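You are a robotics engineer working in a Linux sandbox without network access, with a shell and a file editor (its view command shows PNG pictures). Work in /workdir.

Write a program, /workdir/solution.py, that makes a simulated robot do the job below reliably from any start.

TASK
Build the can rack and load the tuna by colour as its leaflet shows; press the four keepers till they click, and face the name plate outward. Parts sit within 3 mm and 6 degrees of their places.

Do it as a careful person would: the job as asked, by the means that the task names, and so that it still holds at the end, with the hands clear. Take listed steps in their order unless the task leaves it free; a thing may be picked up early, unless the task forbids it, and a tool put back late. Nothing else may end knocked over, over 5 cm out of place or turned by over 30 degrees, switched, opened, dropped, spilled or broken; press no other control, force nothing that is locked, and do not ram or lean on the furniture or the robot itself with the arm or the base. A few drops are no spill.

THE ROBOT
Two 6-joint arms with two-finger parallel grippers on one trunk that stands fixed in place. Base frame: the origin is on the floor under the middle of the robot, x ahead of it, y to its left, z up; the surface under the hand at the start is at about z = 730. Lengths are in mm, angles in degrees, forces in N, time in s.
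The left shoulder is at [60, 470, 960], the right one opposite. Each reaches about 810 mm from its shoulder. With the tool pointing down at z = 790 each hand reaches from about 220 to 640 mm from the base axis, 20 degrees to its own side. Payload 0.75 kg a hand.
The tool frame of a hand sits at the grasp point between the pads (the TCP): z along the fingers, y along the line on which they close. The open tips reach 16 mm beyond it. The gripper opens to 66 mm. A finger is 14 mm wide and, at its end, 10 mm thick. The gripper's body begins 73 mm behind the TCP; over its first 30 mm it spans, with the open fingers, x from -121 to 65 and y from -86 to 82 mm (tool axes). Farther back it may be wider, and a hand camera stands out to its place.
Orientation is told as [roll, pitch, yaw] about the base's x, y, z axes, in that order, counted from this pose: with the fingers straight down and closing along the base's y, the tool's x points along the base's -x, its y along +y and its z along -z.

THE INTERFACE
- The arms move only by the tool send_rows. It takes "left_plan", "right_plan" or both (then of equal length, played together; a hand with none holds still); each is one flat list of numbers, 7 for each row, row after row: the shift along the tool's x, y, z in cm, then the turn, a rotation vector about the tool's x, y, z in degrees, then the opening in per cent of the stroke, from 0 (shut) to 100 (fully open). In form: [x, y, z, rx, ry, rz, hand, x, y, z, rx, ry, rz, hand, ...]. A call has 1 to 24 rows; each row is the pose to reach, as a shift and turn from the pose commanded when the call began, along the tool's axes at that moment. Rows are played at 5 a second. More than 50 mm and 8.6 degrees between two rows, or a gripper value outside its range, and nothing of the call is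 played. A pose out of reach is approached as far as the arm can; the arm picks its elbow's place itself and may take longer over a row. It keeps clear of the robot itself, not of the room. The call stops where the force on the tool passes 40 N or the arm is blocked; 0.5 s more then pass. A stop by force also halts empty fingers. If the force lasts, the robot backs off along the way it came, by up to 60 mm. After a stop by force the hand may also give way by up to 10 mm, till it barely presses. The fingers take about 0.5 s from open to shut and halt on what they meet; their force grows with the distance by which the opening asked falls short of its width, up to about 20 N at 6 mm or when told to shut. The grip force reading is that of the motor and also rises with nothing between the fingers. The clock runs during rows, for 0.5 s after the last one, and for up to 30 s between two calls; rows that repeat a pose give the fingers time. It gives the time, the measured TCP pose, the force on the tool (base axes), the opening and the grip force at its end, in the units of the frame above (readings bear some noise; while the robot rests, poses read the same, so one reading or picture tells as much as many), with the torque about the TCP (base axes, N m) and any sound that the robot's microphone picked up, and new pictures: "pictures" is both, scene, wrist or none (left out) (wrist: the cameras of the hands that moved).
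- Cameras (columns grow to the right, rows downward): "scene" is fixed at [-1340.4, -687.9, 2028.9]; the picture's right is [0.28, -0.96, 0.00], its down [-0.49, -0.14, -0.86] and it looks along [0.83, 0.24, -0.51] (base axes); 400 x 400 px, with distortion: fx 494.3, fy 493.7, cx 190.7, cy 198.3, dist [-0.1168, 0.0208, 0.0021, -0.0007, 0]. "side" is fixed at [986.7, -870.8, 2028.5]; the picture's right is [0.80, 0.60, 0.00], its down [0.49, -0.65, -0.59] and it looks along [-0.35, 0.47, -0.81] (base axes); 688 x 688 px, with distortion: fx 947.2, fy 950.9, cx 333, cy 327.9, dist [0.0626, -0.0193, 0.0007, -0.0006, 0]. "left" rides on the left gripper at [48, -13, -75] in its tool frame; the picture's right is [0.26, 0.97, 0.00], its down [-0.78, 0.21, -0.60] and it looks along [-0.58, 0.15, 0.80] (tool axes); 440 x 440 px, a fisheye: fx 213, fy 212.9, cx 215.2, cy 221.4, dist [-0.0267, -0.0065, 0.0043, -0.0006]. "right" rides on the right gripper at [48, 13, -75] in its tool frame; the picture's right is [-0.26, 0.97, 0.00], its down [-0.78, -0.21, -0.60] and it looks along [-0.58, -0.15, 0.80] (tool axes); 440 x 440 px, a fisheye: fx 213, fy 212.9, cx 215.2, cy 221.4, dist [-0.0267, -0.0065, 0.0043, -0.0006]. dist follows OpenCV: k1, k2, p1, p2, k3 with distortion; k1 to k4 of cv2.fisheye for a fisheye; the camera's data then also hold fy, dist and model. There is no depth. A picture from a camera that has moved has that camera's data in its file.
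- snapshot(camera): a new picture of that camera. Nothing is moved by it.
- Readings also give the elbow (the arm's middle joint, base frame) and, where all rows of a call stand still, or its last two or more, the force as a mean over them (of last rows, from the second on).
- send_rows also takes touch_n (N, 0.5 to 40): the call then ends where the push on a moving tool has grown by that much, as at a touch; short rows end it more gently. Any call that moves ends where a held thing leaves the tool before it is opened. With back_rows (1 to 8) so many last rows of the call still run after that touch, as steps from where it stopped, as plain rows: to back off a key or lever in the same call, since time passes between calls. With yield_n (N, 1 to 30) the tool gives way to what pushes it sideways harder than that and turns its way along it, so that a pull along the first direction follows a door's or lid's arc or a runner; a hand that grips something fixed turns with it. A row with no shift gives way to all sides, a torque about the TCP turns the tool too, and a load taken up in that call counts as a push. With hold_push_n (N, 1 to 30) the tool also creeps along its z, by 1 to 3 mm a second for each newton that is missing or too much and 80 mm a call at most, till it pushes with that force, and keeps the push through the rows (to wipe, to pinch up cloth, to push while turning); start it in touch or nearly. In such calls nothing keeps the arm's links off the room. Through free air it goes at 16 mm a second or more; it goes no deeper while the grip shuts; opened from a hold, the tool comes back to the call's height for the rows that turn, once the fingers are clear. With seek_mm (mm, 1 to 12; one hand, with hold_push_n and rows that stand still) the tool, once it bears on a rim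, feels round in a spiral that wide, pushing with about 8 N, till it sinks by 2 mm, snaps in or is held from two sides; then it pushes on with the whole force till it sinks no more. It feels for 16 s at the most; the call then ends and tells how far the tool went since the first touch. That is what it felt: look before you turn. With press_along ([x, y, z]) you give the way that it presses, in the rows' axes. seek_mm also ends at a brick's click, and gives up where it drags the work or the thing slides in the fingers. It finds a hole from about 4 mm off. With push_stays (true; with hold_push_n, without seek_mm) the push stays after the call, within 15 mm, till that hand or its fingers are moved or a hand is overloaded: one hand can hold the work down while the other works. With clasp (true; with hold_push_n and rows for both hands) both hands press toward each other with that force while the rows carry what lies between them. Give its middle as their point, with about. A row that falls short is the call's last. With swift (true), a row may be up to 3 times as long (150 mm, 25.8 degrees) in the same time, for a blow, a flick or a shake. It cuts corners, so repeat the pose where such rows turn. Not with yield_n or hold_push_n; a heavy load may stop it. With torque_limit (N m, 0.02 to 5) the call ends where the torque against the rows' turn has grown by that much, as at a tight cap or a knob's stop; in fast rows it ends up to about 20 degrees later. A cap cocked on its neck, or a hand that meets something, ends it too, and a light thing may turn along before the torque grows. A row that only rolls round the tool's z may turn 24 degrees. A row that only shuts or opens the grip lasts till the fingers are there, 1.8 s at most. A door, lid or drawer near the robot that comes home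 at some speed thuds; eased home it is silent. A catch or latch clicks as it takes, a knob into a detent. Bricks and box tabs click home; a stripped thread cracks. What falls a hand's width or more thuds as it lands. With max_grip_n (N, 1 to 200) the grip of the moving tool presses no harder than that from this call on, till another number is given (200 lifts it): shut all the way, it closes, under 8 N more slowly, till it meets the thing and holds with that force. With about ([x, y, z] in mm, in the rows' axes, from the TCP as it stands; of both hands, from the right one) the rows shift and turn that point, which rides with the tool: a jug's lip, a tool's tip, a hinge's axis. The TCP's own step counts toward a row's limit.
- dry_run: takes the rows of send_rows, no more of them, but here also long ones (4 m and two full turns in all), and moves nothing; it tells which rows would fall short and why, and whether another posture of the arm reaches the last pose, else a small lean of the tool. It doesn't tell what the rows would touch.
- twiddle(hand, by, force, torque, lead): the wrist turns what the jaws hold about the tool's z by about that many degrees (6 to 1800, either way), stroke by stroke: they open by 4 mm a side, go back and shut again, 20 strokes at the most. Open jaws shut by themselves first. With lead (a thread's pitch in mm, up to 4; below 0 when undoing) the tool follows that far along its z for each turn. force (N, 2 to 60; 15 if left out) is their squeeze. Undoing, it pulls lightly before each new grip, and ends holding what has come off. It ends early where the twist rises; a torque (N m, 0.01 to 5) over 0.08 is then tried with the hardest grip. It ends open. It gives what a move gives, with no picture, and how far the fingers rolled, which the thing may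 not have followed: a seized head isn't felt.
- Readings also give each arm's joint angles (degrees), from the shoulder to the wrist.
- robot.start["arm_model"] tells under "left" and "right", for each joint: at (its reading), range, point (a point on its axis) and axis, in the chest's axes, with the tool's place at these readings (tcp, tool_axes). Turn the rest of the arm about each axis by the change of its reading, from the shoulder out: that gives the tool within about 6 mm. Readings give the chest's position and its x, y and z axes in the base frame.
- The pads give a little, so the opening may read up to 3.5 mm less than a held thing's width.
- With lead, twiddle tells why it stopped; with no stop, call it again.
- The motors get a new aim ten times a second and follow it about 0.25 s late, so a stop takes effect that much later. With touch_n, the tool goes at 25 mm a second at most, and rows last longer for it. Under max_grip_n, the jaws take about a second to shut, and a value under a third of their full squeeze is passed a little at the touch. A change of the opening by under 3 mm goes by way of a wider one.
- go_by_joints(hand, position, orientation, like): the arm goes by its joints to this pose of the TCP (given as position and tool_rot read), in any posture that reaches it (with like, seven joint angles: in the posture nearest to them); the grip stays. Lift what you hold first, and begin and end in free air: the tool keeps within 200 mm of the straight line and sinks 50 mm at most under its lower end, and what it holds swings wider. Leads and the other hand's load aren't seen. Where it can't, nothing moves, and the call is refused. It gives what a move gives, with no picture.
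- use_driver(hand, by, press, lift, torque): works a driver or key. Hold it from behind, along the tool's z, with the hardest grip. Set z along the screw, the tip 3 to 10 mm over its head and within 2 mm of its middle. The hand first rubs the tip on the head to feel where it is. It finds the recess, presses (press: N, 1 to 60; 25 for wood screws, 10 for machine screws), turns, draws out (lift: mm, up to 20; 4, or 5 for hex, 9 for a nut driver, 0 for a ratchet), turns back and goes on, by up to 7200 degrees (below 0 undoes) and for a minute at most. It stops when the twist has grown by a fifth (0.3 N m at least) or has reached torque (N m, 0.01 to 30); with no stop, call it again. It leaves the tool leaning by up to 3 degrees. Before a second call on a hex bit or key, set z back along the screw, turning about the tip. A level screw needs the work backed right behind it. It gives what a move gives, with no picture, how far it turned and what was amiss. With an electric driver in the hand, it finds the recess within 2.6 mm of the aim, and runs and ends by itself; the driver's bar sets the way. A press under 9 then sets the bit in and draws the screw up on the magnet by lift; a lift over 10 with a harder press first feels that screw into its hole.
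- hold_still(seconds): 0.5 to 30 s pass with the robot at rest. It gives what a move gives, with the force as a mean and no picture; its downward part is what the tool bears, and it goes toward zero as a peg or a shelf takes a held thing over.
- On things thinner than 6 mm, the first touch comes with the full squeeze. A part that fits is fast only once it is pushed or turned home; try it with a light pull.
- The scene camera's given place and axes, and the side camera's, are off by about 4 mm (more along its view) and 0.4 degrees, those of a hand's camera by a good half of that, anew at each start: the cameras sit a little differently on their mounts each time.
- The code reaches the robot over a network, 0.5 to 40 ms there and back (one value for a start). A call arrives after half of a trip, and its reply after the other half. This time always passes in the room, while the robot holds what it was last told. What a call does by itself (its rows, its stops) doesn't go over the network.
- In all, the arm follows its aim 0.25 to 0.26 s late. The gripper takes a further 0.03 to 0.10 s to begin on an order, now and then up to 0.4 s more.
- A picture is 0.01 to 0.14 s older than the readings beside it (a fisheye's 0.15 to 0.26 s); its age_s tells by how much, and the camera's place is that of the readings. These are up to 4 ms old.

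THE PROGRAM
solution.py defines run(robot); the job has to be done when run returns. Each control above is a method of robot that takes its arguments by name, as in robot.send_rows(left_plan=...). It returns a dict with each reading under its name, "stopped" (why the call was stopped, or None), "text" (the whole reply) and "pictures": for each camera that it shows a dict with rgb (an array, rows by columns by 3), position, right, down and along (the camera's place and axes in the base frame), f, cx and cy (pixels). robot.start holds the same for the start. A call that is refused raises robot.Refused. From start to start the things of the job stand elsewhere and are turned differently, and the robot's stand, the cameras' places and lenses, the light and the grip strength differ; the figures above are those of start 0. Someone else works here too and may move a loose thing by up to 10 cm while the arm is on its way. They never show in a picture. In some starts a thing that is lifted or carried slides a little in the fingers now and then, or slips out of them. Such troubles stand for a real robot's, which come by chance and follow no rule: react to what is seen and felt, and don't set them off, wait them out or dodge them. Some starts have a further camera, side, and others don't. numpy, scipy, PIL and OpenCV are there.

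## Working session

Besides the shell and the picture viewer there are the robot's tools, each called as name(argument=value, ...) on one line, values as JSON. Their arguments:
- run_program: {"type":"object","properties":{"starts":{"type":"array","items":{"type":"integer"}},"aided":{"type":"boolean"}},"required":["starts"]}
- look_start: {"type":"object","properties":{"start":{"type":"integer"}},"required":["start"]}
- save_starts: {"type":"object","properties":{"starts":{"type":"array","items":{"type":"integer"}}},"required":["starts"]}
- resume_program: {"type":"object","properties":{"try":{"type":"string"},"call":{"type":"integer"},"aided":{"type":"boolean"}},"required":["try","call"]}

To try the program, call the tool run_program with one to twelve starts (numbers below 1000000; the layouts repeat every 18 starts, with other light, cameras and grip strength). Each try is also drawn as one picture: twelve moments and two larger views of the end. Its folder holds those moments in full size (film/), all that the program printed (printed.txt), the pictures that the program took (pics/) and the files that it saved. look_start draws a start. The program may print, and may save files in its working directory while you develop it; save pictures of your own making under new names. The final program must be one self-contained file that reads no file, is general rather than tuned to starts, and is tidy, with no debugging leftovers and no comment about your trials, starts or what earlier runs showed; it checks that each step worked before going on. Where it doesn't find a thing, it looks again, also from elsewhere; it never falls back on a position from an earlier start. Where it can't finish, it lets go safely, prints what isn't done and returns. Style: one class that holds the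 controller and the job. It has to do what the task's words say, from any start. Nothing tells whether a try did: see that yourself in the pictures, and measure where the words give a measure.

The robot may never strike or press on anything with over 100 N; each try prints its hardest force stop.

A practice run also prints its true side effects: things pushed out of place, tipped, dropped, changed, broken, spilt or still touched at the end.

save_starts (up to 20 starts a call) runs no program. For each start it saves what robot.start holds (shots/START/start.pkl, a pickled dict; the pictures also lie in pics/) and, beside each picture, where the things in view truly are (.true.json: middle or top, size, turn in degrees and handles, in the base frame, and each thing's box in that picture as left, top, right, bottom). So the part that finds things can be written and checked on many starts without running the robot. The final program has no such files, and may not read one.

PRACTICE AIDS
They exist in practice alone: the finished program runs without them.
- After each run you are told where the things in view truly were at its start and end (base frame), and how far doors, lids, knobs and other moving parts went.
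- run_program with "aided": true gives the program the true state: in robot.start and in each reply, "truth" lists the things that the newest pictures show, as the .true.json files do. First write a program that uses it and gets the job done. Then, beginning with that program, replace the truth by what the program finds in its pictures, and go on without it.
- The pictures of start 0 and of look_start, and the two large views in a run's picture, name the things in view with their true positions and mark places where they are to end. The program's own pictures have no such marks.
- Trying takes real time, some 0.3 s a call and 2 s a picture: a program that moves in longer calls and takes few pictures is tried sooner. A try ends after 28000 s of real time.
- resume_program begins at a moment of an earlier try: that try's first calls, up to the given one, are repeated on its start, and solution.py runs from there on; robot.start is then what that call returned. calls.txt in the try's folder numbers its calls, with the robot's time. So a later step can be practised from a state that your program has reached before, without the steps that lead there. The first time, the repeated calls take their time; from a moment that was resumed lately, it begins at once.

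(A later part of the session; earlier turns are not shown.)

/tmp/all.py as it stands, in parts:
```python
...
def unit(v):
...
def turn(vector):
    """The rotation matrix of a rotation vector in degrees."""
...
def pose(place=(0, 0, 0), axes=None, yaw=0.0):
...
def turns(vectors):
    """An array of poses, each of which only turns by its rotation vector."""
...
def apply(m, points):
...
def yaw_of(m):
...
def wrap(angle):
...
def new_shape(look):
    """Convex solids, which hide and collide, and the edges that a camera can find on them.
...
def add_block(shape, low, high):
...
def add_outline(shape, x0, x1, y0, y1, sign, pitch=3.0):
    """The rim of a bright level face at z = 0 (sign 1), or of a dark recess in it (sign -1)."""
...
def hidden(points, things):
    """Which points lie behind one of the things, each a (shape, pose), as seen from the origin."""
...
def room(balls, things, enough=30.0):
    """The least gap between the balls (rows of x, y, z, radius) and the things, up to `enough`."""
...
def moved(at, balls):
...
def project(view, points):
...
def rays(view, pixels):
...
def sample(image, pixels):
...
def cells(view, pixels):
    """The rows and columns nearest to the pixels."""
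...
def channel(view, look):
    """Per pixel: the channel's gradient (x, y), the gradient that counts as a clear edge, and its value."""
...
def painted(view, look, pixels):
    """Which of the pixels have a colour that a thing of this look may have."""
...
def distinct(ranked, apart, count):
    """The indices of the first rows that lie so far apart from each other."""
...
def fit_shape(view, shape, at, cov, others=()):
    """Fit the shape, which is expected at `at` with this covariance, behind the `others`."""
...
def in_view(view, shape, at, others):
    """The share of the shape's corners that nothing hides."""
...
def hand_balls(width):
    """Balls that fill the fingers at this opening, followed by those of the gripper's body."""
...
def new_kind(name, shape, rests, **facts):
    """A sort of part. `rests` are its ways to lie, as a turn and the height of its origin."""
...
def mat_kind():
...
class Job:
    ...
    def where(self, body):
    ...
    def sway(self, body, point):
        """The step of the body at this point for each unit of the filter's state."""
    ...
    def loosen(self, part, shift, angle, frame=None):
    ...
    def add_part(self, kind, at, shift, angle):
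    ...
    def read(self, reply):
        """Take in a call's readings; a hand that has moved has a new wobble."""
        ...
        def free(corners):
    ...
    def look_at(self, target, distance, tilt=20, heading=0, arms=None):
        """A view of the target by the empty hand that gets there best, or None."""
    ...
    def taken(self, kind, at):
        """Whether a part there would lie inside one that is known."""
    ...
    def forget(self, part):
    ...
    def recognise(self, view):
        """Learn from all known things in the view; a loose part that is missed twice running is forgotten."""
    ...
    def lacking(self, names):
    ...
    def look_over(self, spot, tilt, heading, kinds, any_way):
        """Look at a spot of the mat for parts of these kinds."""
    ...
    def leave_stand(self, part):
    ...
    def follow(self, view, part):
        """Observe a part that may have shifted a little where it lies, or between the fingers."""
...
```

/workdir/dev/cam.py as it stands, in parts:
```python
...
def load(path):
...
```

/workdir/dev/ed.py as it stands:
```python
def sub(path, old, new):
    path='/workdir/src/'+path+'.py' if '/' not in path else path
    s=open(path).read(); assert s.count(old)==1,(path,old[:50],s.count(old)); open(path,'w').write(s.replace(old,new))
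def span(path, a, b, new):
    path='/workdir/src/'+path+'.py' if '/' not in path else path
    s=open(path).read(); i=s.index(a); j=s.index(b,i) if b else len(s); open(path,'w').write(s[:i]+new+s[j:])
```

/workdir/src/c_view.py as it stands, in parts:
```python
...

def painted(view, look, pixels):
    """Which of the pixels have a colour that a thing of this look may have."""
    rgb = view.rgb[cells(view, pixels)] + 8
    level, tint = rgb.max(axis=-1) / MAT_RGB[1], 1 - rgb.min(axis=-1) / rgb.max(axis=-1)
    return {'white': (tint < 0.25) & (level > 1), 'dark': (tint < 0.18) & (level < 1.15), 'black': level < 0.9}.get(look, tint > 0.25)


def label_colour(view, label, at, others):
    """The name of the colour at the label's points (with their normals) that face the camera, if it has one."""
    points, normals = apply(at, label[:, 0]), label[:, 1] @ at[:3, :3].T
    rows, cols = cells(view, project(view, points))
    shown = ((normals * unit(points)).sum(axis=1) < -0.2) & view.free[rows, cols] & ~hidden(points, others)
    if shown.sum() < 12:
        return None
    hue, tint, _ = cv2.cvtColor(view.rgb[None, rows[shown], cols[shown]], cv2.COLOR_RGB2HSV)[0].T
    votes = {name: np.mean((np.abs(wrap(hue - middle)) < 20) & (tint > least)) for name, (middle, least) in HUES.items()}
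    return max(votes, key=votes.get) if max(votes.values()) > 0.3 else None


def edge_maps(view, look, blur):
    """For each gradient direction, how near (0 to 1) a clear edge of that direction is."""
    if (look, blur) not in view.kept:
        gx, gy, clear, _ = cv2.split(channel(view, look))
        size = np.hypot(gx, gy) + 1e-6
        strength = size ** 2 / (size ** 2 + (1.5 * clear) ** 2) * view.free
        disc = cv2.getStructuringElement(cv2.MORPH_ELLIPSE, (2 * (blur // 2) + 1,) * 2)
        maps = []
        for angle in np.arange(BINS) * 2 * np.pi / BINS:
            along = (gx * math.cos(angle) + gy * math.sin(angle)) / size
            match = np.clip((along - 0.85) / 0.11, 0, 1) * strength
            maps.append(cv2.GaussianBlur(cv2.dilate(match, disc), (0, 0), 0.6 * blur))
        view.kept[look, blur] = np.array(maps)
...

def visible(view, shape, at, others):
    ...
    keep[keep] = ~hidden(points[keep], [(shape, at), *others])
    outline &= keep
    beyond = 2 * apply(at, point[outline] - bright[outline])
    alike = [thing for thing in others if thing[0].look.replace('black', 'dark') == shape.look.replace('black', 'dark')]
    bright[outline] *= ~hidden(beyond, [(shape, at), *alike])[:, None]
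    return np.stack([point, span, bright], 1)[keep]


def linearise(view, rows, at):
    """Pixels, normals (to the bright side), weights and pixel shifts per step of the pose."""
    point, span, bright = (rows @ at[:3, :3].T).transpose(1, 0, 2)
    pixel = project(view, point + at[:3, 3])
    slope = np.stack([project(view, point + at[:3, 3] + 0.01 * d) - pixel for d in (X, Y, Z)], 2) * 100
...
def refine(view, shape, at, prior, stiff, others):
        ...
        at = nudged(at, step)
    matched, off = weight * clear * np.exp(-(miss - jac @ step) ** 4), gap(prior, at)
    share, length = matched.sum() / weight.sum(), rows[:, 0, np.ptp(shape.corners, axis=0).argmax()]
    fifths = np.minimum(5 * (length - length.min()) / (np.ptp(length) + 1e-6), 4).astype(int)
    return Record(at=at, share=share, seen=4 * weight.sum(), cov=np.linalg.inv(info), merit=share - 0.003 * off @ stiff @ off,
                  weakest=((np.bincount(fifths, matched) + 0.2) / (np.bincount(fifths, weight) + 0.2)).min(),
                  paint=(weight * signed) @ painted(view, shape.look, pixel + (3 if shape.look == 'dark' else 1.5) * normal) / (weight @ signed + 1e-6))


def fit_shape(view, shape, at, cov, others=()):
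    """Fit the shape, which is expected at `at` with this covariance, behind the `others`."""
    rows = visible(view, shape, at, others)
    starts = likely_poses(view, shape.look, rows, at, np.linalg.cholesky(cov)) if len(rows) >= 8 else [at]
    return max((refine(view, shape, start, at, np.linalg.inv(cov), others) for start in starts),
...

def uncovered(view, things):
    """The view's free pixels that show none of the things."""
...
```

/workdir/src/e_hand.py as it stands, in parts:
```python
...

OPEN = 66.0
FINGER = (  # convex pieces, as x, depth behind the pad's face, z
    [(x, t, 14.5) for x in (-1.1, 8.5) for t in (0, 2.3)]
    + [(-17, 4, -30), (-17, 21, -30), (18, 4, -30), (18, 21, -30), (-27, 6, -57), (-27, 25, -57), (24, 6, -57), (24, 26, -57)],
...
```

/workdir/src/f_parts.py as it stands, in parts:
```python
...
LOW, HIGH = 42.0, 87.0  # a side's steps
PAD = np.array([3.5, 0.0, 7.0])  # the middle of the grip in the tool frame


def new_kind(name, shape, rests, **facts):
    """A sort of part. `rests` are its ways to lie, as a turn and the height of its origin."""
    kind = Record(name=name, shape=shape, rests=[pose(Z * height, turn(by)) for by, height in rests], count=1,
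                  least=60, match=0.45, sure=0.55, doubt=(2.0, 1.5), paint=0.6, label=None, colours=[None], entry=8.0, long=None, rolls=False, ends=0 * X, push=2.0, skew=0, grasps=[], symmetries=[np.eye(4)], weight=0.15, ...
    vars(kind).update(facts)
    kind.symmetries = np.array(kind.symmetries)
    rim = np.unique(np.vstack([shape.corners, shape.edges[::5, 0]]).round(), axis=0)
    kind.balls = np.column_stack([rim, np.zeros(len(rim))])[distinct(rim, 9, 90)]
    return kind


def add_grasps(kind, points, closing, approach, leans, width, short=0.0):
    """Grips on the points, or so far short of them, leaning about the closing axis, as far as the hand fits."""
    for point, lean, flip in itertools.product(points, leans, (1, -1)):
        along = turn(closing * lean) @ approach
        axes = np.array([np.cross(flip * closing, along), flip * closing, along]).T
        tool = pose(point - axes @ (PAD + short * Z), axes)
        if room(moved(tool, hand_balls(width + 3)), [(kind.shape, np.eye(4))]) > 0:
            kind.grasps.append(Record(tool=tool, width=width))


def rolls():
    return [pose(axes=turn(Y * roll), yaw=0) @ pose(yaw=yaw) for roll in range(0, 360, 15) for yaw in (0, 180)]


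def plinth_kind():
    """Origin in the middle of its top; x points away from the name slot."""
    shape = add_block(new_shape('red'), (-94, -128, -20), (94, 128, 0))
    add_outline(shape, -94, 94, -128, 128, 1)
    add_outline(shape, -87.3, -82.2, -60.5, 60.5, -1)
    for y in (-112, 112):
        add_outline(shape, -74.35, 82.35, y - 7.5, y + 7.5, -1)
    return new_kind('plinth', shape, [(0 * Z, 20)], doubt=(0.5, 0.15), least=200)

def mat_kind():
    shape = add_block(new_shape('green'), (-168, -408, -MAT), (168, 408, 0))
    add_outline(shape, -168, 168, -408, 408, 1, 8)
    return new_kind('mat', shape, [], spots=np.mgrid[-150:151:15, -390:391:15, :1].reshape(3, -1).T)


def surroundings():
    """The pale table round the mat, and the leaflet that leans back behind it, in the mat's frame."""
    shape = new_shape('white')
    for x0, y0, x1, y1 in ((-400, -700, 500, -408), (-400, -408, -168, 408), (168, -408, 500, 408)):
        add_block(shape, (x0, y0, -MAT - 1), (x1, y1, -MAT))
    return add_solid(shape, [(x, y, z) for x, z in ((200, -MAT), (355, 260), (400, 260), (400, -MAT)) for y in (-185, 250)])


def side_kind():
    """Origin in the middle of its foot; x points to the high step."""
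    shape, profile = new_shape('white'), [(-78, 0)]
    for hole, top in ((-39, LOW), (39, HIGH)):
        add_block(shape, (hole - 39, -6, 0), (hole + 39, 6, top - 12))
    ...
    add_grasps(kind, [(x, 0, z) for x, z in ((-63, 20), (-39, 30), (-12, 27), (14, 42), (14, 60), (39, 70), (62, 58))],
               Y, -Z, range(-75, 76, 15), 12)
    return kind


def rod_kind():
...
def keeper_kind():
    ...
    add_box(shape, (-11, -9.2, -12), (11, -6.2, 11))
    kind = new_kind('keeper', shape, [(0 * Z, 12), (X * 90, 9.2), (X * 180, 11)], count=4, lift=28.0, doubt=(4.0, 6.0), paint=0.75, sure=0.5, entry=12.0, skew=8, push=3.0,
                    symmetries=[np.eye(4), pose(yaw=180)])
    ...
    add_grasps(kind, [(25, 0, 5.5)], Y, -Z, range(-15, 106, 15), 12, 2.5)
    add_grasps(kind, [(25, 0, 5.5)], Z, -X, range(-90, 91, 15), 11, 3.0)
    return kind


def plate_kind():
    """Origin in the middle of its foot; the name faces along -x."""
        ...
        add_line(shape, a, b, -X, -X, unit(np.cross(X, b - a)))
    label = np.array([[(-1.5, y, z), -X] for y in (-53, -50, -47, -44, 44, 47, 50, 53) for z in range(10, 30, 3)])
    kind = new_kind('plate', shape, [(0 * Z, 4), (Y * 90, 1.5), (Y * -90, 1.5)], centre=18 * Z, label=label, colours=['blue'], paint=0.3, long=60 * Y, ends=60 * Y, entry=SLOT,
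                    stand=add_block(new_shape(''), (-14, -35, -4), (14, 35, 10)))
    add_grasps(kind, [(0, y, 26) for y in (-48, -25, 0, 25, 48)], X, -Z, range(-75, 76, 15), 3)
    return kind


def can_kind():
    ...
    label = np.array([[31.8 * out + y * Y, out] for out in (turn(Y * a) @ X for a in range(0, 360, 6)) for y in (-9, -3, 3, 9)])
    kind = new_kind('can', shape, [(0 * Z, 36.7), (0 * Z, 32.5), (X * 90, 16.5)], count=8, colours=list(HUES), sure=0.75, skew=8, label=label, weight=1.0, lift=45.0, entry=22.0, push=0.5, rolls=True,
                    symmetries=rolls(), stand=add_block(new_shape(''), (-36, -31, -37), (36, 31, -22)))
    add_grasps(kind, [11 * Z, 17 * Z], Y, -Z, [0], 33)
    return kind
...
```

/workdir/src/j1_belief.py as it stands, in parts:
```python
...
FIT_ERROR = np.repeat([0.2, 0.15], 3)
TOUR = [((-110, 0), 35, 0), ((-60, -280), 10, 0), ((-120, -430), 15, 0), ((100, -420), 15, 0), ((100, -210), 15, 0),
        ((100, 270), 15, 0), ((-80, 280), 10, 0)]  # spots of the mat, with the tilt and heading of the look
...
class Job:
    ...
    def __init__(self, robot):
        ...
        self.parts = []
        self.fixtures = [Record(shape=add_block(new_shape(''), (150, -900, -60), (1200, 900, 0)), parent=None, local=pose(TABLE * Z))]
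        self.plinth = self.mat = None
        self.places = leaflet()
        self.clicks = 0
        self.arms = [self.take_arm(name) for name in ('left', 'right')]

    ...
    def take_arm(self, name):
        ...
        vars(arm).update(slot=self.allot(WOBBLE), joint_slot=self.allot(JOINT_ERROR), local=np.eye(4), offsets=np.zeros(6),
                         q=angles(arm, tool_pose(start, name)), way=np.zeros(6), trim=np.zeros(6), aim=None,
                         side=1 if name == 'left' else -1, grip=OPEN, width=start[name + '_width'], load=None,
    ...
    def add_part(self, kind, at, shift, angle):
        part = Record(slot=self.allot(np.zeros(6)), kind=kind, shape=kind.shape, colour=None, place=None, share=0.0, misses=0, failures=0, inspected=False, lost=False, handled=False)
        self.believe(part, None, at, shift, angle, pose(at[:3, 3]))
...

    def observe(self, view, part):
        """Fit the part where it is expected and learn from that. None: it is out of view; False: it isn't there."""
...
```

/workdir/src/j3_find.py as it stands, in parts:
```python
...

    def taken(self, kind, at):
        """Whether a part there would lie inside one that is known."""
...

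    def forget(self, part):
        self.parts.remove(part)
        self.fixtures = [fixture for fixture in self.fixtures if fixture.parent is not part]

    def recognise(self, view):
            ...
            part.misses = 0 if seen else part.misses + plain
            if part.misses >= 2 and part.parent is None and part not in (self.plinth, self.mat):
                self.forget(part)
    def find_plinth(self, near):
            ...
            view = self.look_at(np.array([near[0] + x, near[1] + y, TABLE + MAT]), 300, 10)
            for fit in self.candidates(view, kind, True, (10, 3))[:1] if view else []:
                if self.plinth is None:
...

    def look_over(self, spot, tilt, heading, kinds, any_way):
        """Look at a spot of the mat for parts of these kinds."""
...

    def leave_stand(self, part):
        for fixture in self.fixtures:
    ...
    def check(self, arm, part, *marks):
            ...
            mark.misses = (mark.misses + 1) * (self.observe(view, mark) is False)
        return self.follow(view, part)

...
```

```bash
cd /workdir; mkdir -p old/src012; cp src/* old/src012/; cat > /tmp/e1.py <<'E'
exec(open('/workdir/dev/ed.py').read())
span('c_view','def painted','def edge_maps','''def painted(view, look, pixels):
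    """Which of the pixels have a colour that a thing of this look may have."""
    rgb = view.rgb[cells(view, pixels)] / MAT_RGB[1]
    level, chroma = rgb.max(axis=-1), np.ptp(rgb, axis=-1)
    pale, grey = chroma < 0.25 * level + 0.017, chroma < 0.15 * level + 0.035
    return {'white': pale & (level > 0.93), 'dark': grey & (level < 1.08), 'black': level < 0.83}.get(look, ~pale)


def label_colour(view, kind, at, others):
    """The colour of the kind's label where it faces the camera, if that is one it may show to that side."""
    points, normals = apply(at, kind.label[:, 0]), kind.label[:, 1] @ at[:3, :3].T
    rows, cols = cells(view, project(view, points))
    shown = ((normals * unit(points)).sum(axis=1) < -0.2) & view.free[rows, cols] & ~hidden(points, others)
    if shown.sum() < 12:
        return None
    hue, tint, level = cv2.cvtColor(view.rgb[None, rows[shown], cols[shown]], cv2.COLOR_RGB2HSV)[0].T
    votes = {name: np.mean((np.abs(wrap(hue - middle)) < 20) & (tint > least)) for name, (middle, least) in HUES.items()}
    votes['white'] = np.mean((tint < 0.2) & (level > 0.9 * MAT_RGB[1])) - 0.5
    name = max(kind.colours, key=votes.get)
    return name if votes[name] > 0.3 and kind.colours[name] @ inv(at)[:3, 3] >= 0 else None


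''')
span('c_view','    outline &= keep','def linearise','''    outline &= keep
    beyond, look = apply(at, point[outline] - bright[outline]), shape.look.replace('black', 'dark')
    alike = [thing for thing in others if thing[0].look.replace('black', 'dark') == look]
    plain = ~hidden(2 * beyond, [(shape, at), *alike])
    if look == 'white':
        plain &= hidden(900 * unit(beyond), [thing for thing in others if thing[0].look in ('green', 'red', 'dark')])
    bright[outline] *= plain[:, None]
    return np.stack([point, span, bright], 1)[keep]


''')
span('c_view','    matched, off =','def fit_shape','''    matched, off = weight * clear * np.exp(-(miss - jac @ step) ** 4), gap(prior, at)
    share, longest = matched.sum() / weight.sum(), np.ptp(shape.corners, axis=0).argmax()
    along = (rows[:, 0, longest] - shape.middle[longest]) / np.ptp(shape.corners[:, longest])
    fifths = np.clip(5 * along + 2.5, 0, 4).astype(int)
    found, shown = (np.bincount(fifths, amounts, 5) for amounts in (matched, weight))
    inside = painted(view, shape.look, pixel + (3 if shape.look == 'dark' else 1.5) * normal)
    return Record(at=at, share=share, seen=4 * weight.sum(), cov=np.linalg.inv(info), merit=share - 0.003 * off @ stiff @ off,
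                  weakest=((found + 0.2) / (shown + 0.2)).min(), whole=found.min() > 0.6,
                  paint=(weight * signed) @ inside / (weight @ signed + 1e-6))


''')
span('c_view','def uncovered',None,'''def masked(view, things):
    """The view without the pixels that show one of the things."""
    rows, cols = (np.arange(2, size, 4) for size in view.free.shape)
    covered = hidden(800 * rays(view, np.dstack(np.meshgrid(cols, rows)).reshape(-1, 2)), things)
    covered = cv2.resize(covered.reshape(len(rows), -1).astype(np.uint8), view.free.shape[::-1])
    return Record(**{**vars(view), 'free': view.free & (covered == 0), 'kept': {}})


def sweep(view, shape, rest, camera, floor, count, tumbled):
    """Rough poses, best first, in which the shape may rest like this anywhere in the view; if tumbled, aslant on other things.

    Edge pixels are paired with level edges of the shape at random, and the best pairings are improved.
    A guess is a row of x and y (where it shows against the ground), yaw, two tilts and a lift.
    `floor` gives the height of the ground at places, and nan where no part is looked for.
    """
    random, (eye, top) = np.random.default_rng(0), np.split(camera[:3, 3], [2])
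    _, _, clear, value = cv2.split(channel(view, shape.look))
    value = cv2.GaussianBlur(value, (0, 0), 1.2)
    slope = np.dstack([cv2.Scharr(value, cv2.CV_32F, *d) / 32 for d in ((1, 0), (0, 1))])
    strong = view.free & (np.linalg.norm(slope, axis=2) > clear)
    pixels, normals = np.argwhere(strong)[:, ::-1], unit(slope[strong])
    sights = rays(view, np.stack([pixels, pixels + normals[:, ::-1] * (1, -1)], 1)) @ camera[:3, :3].T
    sights = sights[painted(view, shape.look, pixels + 1.5 * normals) & (sights[:, 0, 2] < -0.7)]
    sights = sights[..., :2] / -sights[..., 2:]
    sights = sights[np.isfinite(floor(eye + sights[:, 0] * (top - TABLE - 30)))] @ (1, 1j)
    if len(sights) == 0:
        return []

    def laid(guesses):
        ats, ground = turns(guesses[:, 2:3] * Z) @ turns(guesses[:, 3:] * (1, 1, 0)), floor(guesses)
        ats[:, 2, 3] = ground + np.abs(guesses[:, 5])
        ats[:, :2, 3] = eye + (guesses[:, :2] - eye) * ((top - ats[:, 2, 3]) / (top - ground))[:, None]
        return ats

    edges, inward = resting_edges(shape, rest, random)
    number = 40000 if tumbled else 5000
    chosen, sights = random.choice(np.flatnonzero(inward), number), sights[random.integers(len(sights), size=number)]
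    tilt = tumbled * random.normal(size=(number, 3)) * (13, 13, 0)
    lift = tumbled * random.exponential(20, number) - np.minimum(0, turns(tilt)[:, 2, :3] @ apply(rest, shape.corners).T).min(axis=1)
    point = np.einsum('nij,nj->ni', turns(tilt)[:, :3, :3], edges[chosen, 0])
    heading, depth = np.exp(1j * np.angle((sights[:, 1] - sights[:, 0]) * -1j / inward[chosen])), top - TABLE - 8
    place = (sights[:, 0] * (depth - lift - point[:, 2]) - (point @ (1, 1j, 0)) * heading) * depth / (depth - lift)
    tried = np.column_stack([eye + np.c_[place.real, place.imag], np.angle(heading, deg=True), tilt[:, :2], lift])
    image, swing = np.dstack([value, 5 * clear, view.free.astype(np.float32)]), 150 / shape.radius
    steps = np.array([2, 2, swing, *(tumbled * np.array([3, 3, 5]))])
    for width, keep in [(2.0, 150), (1.2, 100)] * tumbled + [(2.0, 60), (1.2, 40), (0.6, 25), (0.0, count)]:
        score = np.concatenate([contrast(view, image, edges[:96], camera, laid(tried[k:k + 5000])) for k in range(0, len(tried), 5000)])
        order = np.argsort(-score)[:1500]
        order = order[distinct(tried[order] * (1, 1, 0.3 / swing, 0.3, 0.3, 0.3), 8 if width else 14, keep)]
        best = tried[order]
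        tried = np.vstack([best, np.repeat(best, 30, axis=0) + random.normal(size=(30 * len(best), 6)) * width * steps])
    return list(laid(best)[score[order] > 0.3] @ rest)


def resting_edges(shape, rest, random):
    """The edges, shuffled, that show from above; and for the level ones, the way to their bright side as x + iy."""
    edges = shape.edges[random.permutation(len(shape.edges))] @ rest[:3, :3].T
    edges = edges[edges[:, 2:4, 2].max(axis=1) > -0.3]
    edges[:, 0] += rest[:3, 3]
    for top in (2, 3) if shape.look == 'white' else ():
        lit = (edges[:, top, 2] > 0.9) & (edges[:, 5 - top, 2] < 0.5)
        edges[lit, 2:] = np.stack([edges[lit, top], edges[lit, 5 - top], -edges[lit, 5 - top]], 1)
    _, span, face, other, bright = edges.transpose(1, 0, 2)
    inward = np.where(bright.any(axis=1)[:, None], bright - bright[:, 2:] * face, -face - other) @ (1, 1j, 0)
    return edges, inward * (np.abs(unit(span)[:, 2]) < 0.3) * (np.abs(inward) > 0.3)


def contrast(view, image, edges, camera, ats):
    """For each of the poses: how much brighter the picture is inside the edges than outside."""
    point, _, face, other, bright = edges.transpose(1, 0, 2)
    eye = np.einsum('nji,nj->ni', ats[:, :3, :3], camera[:3, 3] - np.nan_to_num(ats[:, :3, 3]))
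    a, b = (eye @ normal.T - (point * normal).sum(axis=1) for normal in (face, other))
    marked = bright.any(axis=1)
    facing = np.where(marked, a > 0, a * b < 0)
    inward = unit(np.where(marked[:, None], bright, -(face + other)))
    to_camera = (ats[:, :3, :3].transpose(0, 2, 1) @ camera[:3, :3]).astype(np.float32)
    inner, outer = (sample(image, project(view, (point + k * inward - eye[:, None]).astype(np.float32) @ to_camera))
                    for k in (1.6, -3.5))
    counted = facing * inner[..., 2] * outer[..., 2]
    score = (counted * np.tanh((inner[..., 0] - outer[..., 0]) / inner[..., 1])).sum(axis=1)
    return np.isfinite(ats[:, 2, 3]) * score / (np.maximum(counted.sum(axis=1), 0.6 * facing.sum(axis=1)) + 2)
''')

span('f_parts','def new_kind','def rolls','''def new_kind(name, shape, rests, **facts):
    """A sort of part. `rests` are its ways to lie, as a turn and the height of its origin; the first is on its stand."""
    kind = Record(
        name=name, shape=shape, rests=[pose(Z * height, turn(by)) for by, height in rests], count=1, stand=None,
        symmetries=[np.eye(4)], rolls=False, weight=0.15, centre=np.zeros(3), grasps=[],
        least=60,  # pixels of edge that a picture has to show
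        match=0.45, sure=0.55,  # the merit of a fit where the part is expected, and anywhere
        paint=0.6, doubt=(2.0, 1.5),  # the share in its colour; how unsure its height and tilt are at first
        label=None, colours={}, twins=[np.eye(4)],  # colours with the way that they face; poses with the same outline
        lift=25.0, entry=8.0, push=2.0,  # how far it has to rise off its stand and to sink into its place, and how hard
        long=None, ends=0 * X, skew=0)  # the corner of its foot that goes in first; its ends; how far aslant it may go in
    vars(kind).update(facts)
    kind.symmetries = np.array(kind.symmetries)
    rim = np.unique(np.vstack([shape.corners, shape.edges[::5, 0]]).round(), axis=0)
    kind.balls = np.column_stack([rim, np.zeros(len(rim))])[distinct(rim, 9, 90)]
    return kind


def add_grasps(kind, points, closing, approach, leans, width, short=0.0, dip=0.0):
    """Grips on the points, or so far short of them, leaning about the closing axis, as far as the hand fits.

    The hand is sent `dip` deeper than that, so that the tips touch the ground beside a thin part.
    """
    for point, lean, flip in itertools.product(points, leans, (1, -1)):
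        along = turn(closing * lean) @ approach
        axes = np.array([np.cross(flip * closing, along), flip * closing, along]).T
        tool = pose(point - axes @ (PAD + short * Z), axes)
        if room(moved(tool, hand_balls(width + 3)), [(kind.shape, np.eye(4))]) > 0:
            kind.grasps.append(Record(number=len(kind.grasps), tool=tool, width=width, dip=dip))


''')
span('f_parts','def mat_kind','def surroundings','''def mat_kind():
    shape, rim = add_block(new_shape('green'), (-168, -408, -MAT), (168, 408, 0)), new_shape('')
    add_outline(shape, -168, 168, -408, 408, 1, 8)
    for side in (-1, 1):
        add_block(rim, (168 * side - 4, -412, -MAT), (168 * side + 4, 412, 0))
        add_block(rim, (-172, 408 * side - 4, -MAT), (172, 408 * side + 4, 0))
    return new_kind('mat', shape, [], rim=rim, spots=np.mgrid[-150:151:15, -390:391:15, :1].reshape(3, -1).T)


def furniture():
    """The table, and the robot's own platform with the bases of its arms."""
    shape = add_block(new_shape(''), (150, -900, TABLE - 60), (1200, 900, TABLE))
    for y in (-470, 470):
        add_block(shape, (-40, y - 85, 840), (145, y + 85, 1010))
    return add_block(shape, (-240, -612, 768), (187, 612, 852))


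''')
sub('f_parts','''               Y, -Z, range(-75, 76, 15), 12)
    return kind''','''               Y, -Z, range(-75, 76, 15), 12)
    for face in (Y, -Y):
        add_grasps(kind, [(-39, 0, LOW / 2)], Z, face, range(-45, 46, 15), LOW, 5.0)
    return kind''')
sub('f_parts',"paint=0.75, sure=0.5,","paint=0.65, sure=0.55,")
sub('f_parts','''    add_grasps(kind, [(25, 0, 5.5)], Z, -X, range(-90, 91, 15), 11, 3.0)
''','''    add_grasps(kind, [(25, 0, 5.5)], Z, -X, range(-90, 91, 15), 11, 3.0)
    tips = [pose(11 * Z, turn(by) @ DOWN) @ pose(yaw=yaw) @ pose((-PAD[0], 0, -TIP)) for yaw in (0, 90)
            for by in itertools.product((-30, -15, 0, 15, 30), (0, 15, 30), [0])]
    kind.presses = [Record(number=-1, tool=tool, width=0) for tool in tips]
''')
sub('f_parts',"label = np.array([[(-1.5, y, z), -X] for y in","label = np.array([[(1.5 * face, y, z), face * X] for face in (-1, 1)\n                      for y in")
sub('f_parts',"label=label, colours=['blue'], paint=0.3,","label=label, colours={'blue': -X, 'white': X}, twins=[np.eye(4), pose(yaw=180)], paint=0.3,")
sub('f_parts','''X, -Z, range(-75, 76, 15), 3)
''','''X, -Z, range(-75, 76, 15), 3)
    for face in (X, -X):
        add_grasps(kind, [(0, y, 18) for y in (-30, 30)], Z, face, range(-30, 31, 15), 36, 9.0, 2.5)
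''')
sub('f_parts',"colours=list(HUES),","colours=dict.fromkeys(HUES, 0 * X),")
sub('f_parts',"add_grasps(kind, [11 * Z, 17 * Z], Y, -Z, [0], 33)","""add_grasps(kind, [11 * Z, 17 * Z, 23 * Z], Y, -Z, [0], 33)
    add_grasps(kind, [(0, 10, 18)], X, -Y, range(-30, 31, 15), 59.5)""")
sub('f_parts',"PAD = np.array([3.5, 0.0, 7.0])  # the middle of the grip in the tool frame\n","")
sub('e_hand',"OPEN = 66.0\n","OPEN = 66.0\nPAD, TIP = np.array([3.5, 0.0, 7.0]), 15.7  # the middle of the grip; how far the fingers reach\n")

# ---- belief
sub('j1_belief',"[Record(shape=add_block(new_shape(''), (150, -900, -60), (1200, 900, 0)), parent=None, local=pose(TABLE * Z))]","[Record(shape=furniture(), parent=None, local=np.eye(4))]")
sub('j1_belief',"        self.clicks = 0\n","        self.sounds = []\n")
sub('j1_belief',"trim=np.zeros(6), aim=None,","trim=np.zeros(6), aim=None, in_step=False, readings=start[name + '_joint angles'],")
sub('j1_belief',"misses=0, failures=0, inspected=False, lost=False, handled=False)","misses=0, failures=0, tried=[], inspected=False, lost=False, handled=False)")
span('j1_belief','    def observe',None,'''    def match(self, view, part):
        """Fit the part where it is expected."""
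        camera, at = self.camera(view.arm), self.where(part)
        slope = np.kron(np.eye(2), camera[:3, :3].T) @ (self.sway(part, at[:3, 3]) - self.sway(view.arm, at[:3, 3]))
        expected, at = slope @ self.cov @ slope.T + np.diag(FIT_ERROR ** 2), inv(camera) @ at
        fit = fit_shape(view, part.shape, at, expected, self.screens(view.arm, part))
        vars(fit).update(step=gap(fit.at, at), slope=slope, expected=expected, state=self.cov)
        if part.kind.grasps and np.linalg.norm(fit.step[:3]) > 15 and self.taken(part.kind, camera @ fit.at, part):
            fit.merit = 0.0
        return fit

    def observe(self, view, part, slacks=((0, 0),)):
        """Find the part and learn from that. None: it is out of view; False: it isn't there.

        While its fit is poor, each of the slacks (mm, degrees) is tried by which it may have slid, in the fingers or where it lies.
        """
        before, fits = self.cov, []
        for shift, angle in slacks:
            self.cov = before.copy()
            if part.parent in self.arms:
                grip = self.where(part.parent) @ pose(PAD)
                self.loosen(part, np.multiply(shift, (1, 0.2, 1)), np.multiply(angle, (0.2, 1, 0.2)), grip)
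            else:
                self.loosen(part, np.multiply(shift, (1, 1, 0.5)), np.multiply(angle, (0.3, 0.3, 0.4)), pose(self.where(part)[:3, 3]))
            fits.append(self.match(view, part))
            fits[-1].merit -= 0.07 * (len(fits) - 1) + (fits[-1].seen < part.kind.least)
            if fits[0].seen < part.kind.least or fits[-1].merit > part.kind.sure + 0.1:
                break
        fit = max(fits, key=lambda fit: fit.merit)
        if fit.merit < part.kind.match:
            self.cov = fits[0].state
            return None if fits[0].seen < part.kind.least else False
        gain = fit.state @ fit.slope.T @ np.linalg.inv(fit.expected)
        step, cov = gain @ fit.step, fit.state - gain @ (fit.expected - fit.cov) @ gain.T
        self.cov, part.share = (cov + cov.T) / 2, fit.share
        for body in self.arms + self.parts:
            body.local = body.local @ pose(step[body.slot][:3], turn(step[body.slot][3:]))
        for arm in self.arms:
            arm.offsets = arm.offsets + step[arm.joint_slot]
        return True
''')
sub('j1_belief',"TOUR = [","SLACKS = ((0.4, 0.6), (3, 6), (7, 20))\nTOUR = [")

# ---- find
span('j3_find','    def taken','    def forget','''    def taken(self, kind, at, itself=None):
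        """Whether a part there would lie inside one that is known."""
        others = [part for part in self.parts if part not in (self.mat, itself) and not part.lost]
        things, middle = [(part.shape, self.where(part)) for part in others], apply(at, kind.shape.middle)
        twins = [apply(self.where(part), kind.shape.middle) for part in others if part.kind is kind]
        return (room(moved(at, kind.balls), things) < -5 or room(np.array([[*middle, 0]]), things) < 1
                or any(np.linalg.norm(twin - middle) < 20 for twin in twins))

    def candidates(self, view, kind, way, doubt):
        """Fits, best first, of parts of this kind that the view shows whole: 'standing', 'lying' any way or 'tumbled'."""
        camera, screens, fits = self.camera(view.arm), self.screens(view.arm, None), []
        root = np.kron(np.eye(2), camera[:3, :3].T) * np.r_[4, 4, doubt[0], doubt[1], doubt[1], 150 / kind.shape.radius]
        if kind.shape.look == 'dark':
            view = masked(view, [(self.mat.kind.rim, inv(camera) @ self.where(self.mat))])
        unknown = masked(view, [(part.shape, inv(camera) @ self.where(part)) for part in self.parts if part.kind.grasps and not part.lost])
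        floor, tumbled = functools.partial(self.floor, anywhere=way != 'standing'), way == 'tumbled'
        for rest in {'standing': kind.rests[:1], 'lying': kind.rests, 'tumbled': kind.rests[bool(kind.stand):]}[way]:
            for rough, twin in itertools.product(sweep(unknown, kind.shape, rest, camera, floor, 2 * kind.count + 8, tumbled), kind.twins):
                rough, at = rough @ twin, inv(camera) @ rough @ twin
                if self.taken(kind, rough) or in_view(view, kind.shape, at, screens) < 0.55:
                    continue
                stand = [(kind.stand, at)] if kind.stand and rest is kind.rests[0] else []
                fit = fit_shape(view, kind.shape, at, root @ root.T, screens + stand)
                if fit.seen < kind.least or fit.paint < kind.paint or fit.weakest < 0.3 or (kind.name == 'rod' and not fit.whole):
                    continue
                fit.colour = label_colour(view, kind, fit.at, screens + stand) if kind.colours else None
                fit.at, fit.stands = camera @ fit.at, bool(stand)
                if not tumbled:
                    fit.at = pose((*fit.at[:2, 3], rough[2, 3]), turn(Z * yaw_of(fit.at[:3, :3] @ rough[:3, :3].T)) @ rough[:3, :3])
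                if fit.merit > kind.sure + 0.07 * tumbled + 0.2 * (fit.colour == 'white') and (fit.colour or not kind.colours):
                    fits.append(fit)
        return sorted(fits, key=lambda fit: -fit.merit - 0.3 * fit.weakest)

    def discover(self, view, kind, way):
        """Add the parts of this kind that the view shows and that are not known yet."""
        found, doubt = [], (10, 7) if way == 'tumbled' else kind.doubt
        for fit in self.candidates(view, kind, 'lying' if way == 'standing' and not kind.stand else way, doubt):
            if not self.taken(kind, fit.at) and len(found) < kind.count:
                part = self.add_part(kind, fit.at, (8, 8, doubt[0]), (doubt[1], doubt[1], 4))
                part.colour = fit.colour
                if fit.stands:
                    self.fixtures.append(Record(shape=kind.stand, parent=part, local=np.eye(4)))
                if self.observe(view, part):
                    found.append(part)
                else:
                    self.forget(part)
        return found + self.discover(view, kind, way) if found and self.lacking([kind.name]) else found

''')
sub('j3_find',"self.candidates(view, kind, True, (10, 3))","self.candidates(view, kind, 'lying', (10, 3))")
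span('j3_find','    def look_over','    def leave_stand','''    def look_over(self, spot, tilt, heading, kinds, way):
        """Look at a spot of the mat for parts of these kinds."""
        view = self.look_at(apply(self.where(self.mat), (*spot, 0)), 280, tilt, heading)
        if view:
            self.recognise(view)
            for kind in kinds:
                self.discover(view, kind, way)

    def inspect(self, part):
        """Find a loose part anew from close by, however it lies now; failing that, look round its place."""
        kind, target = part.kind, apply(self.where(part), part.shape.middle)
        looks = [(110 + 1.4 * kind.shape.radius, 30, 0), (280, 10, 0)] + [(280, 30, -50), (280, 30, 50), (380, 10, 0)] * part.lost
        self.leave_stand(part)
        for number, (distance, tilt, heading) in enumerate(looks):
            view = self.look_at(target, distance, tilt, heading)
            if view:
                self.forget(part)
                self.recognise(view)
                found = self.discover(view, kind, 'lying')
                found = found or self.discover(view, kind, 'tumbled') if part.lost and part.handled and number < 4 else found
                found = [new for new in found if kind.name != 'can' or new.colour == part.colour]
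                for new in sorted(found, key=lambda new: np.linalg.norm(apply(self.where(new), kind.shape.middle) - target))[:1]:
                    if part.lost or np.linalg.norm(apply(self.where(new), kind.shape.middle) - target) < 25:
                        vars(new).update(tried=part.tried, handled=part.handled, inspected=not (part.lost and number),
                                         failures=part.failures + (number and not part.lost))
                        return
        self.forget(part)

''')
sub('j3_find',"""        self.parts.remove(part)
        self.fixtures = [""","""        self.parts = [other for other in self.parts if other is not part]
        self.fixtures = [""")
span('j3_find','        return self.follow(view, part)',None,'        return self.observe(view, part, SLACKS)\n')
sub('j3_find',"if part.misses >= 2 and part.parent is None and","if part.misses >= 2 and not (part.place or part.lost or part.parent in self.arms) and")
E
python /tmp/e1.py; grep -n "follow" src/*; cat dev/s1.py | head -30; python - <<'E'
import pickle
x=pickle.load(open('/workdir/runs/010_start1/log.pkl','rb')); print(len(x),[ (a,q.round(),w,list(p)) for a,q,w,p in x[1]][:2])
E
```

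```text
src/e_hand.py:60:    """Balls that fill the fingers at this opening, followed by those of the gripper's body."""
src/j2_drive.py:66:            followed = (arm.q - before) * arm.way > 0.1
src/j2_drive.py:67:            arm.trim += followed * np.clip(path[-1] - arm.q, -0.5, 0.5) * (0.15, 0.25, 0.25, 0.1, 0.1, 0.1)
src/j5_skills.py:128:                seen = self.follow(view, part)
exec(open('/workdir/dev/tools.py').read())
t=time.time(); KS=[f() for f in (plinth_kind,side_kind,rod_kind,keeper_kind,plate_kind,can_kind)]; print(time.time()-t,[(k.name,len(k.grasps),len(k.balls),len(k.shape.edges)) for k in KS])
D=pickle.load(open('dev/hid2.pkl','rb')); ims=[]
for st,s,idx in ((1,'left',0),(7,'left',2),(10,'left',5),(1,'right',1),(7,'right',3),(10,'right',4)):
    start,log=pickle.load(open(f'runs/007_start{st}/log.pkl','rb')); c=[t for t in start['truth'] if t['name']=='bamboo plinth'][0]['centre']
    d=[d for d in D if d[:2]==(st,s)][idx]; r=[l[2] for l in log if np.allclose(tool_pose(l[2],s),d[4])][0]
    m=inv(calib(new_view(start['pictures'][s]),stated_mount(start,s),s).at); v=new_view(r['pictures'][s]); hide_fingers(v,m,66); cam=shifted(d[5],-1.2*d[5][:3,2])@m
    def floor(p):
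        x,y=np.abs(p[:,0]-c[0]+42),np.abs(p[:,1]-c[1]+3); return np.where((x<168)&(y<408),742,np.where((x<250)&(y<520),730,np.nan))
    items=[]
    for k in KS:
        t=time.time(); cands=sweep(v,k,cam,floor,k.count+3); t1=time.time()-t; res=[]
        for w in cands:
            at=inv(cam)@w; S=spread(inv(cam)@pose(w[:3,3]),(4,4,3),(1,1,200/k.shape.radius),at[:3,3]); f=fit_shape(v,k.shape,at,S@S.T); res.append('%.2f/%d(%d,%d)'%(f.share,f.seen,*((cam@f.at)[:3,3]-c)[:2]))
            if f.share>.45: items.append((k.shape,f.at))
        print(st,s,k.name,'%.1f %.1f'%(t1,time.time()-t-t1),*res)
    ims.append(draw(v,items,1.5,(0,300,0,440)))
mont(ims,2,'v/a.png')
4 [('right', array([ 45.,  55.,  38.,  10.,  81., 124.]), 66.0, ['position', 'right', 'down', 'along', 'f', 'cx', 'cy', 'fy', 'dist', 'model', 'age_s', 'rgb']), ('right', array([19., 19., 95., 12., 70., 64.]), 66.0, ['position', 'right', 'down', 'along', 'f', 'cx', 'cy', 'fy', 'dist', 'model', 'age_s', 'rgb'])]
```

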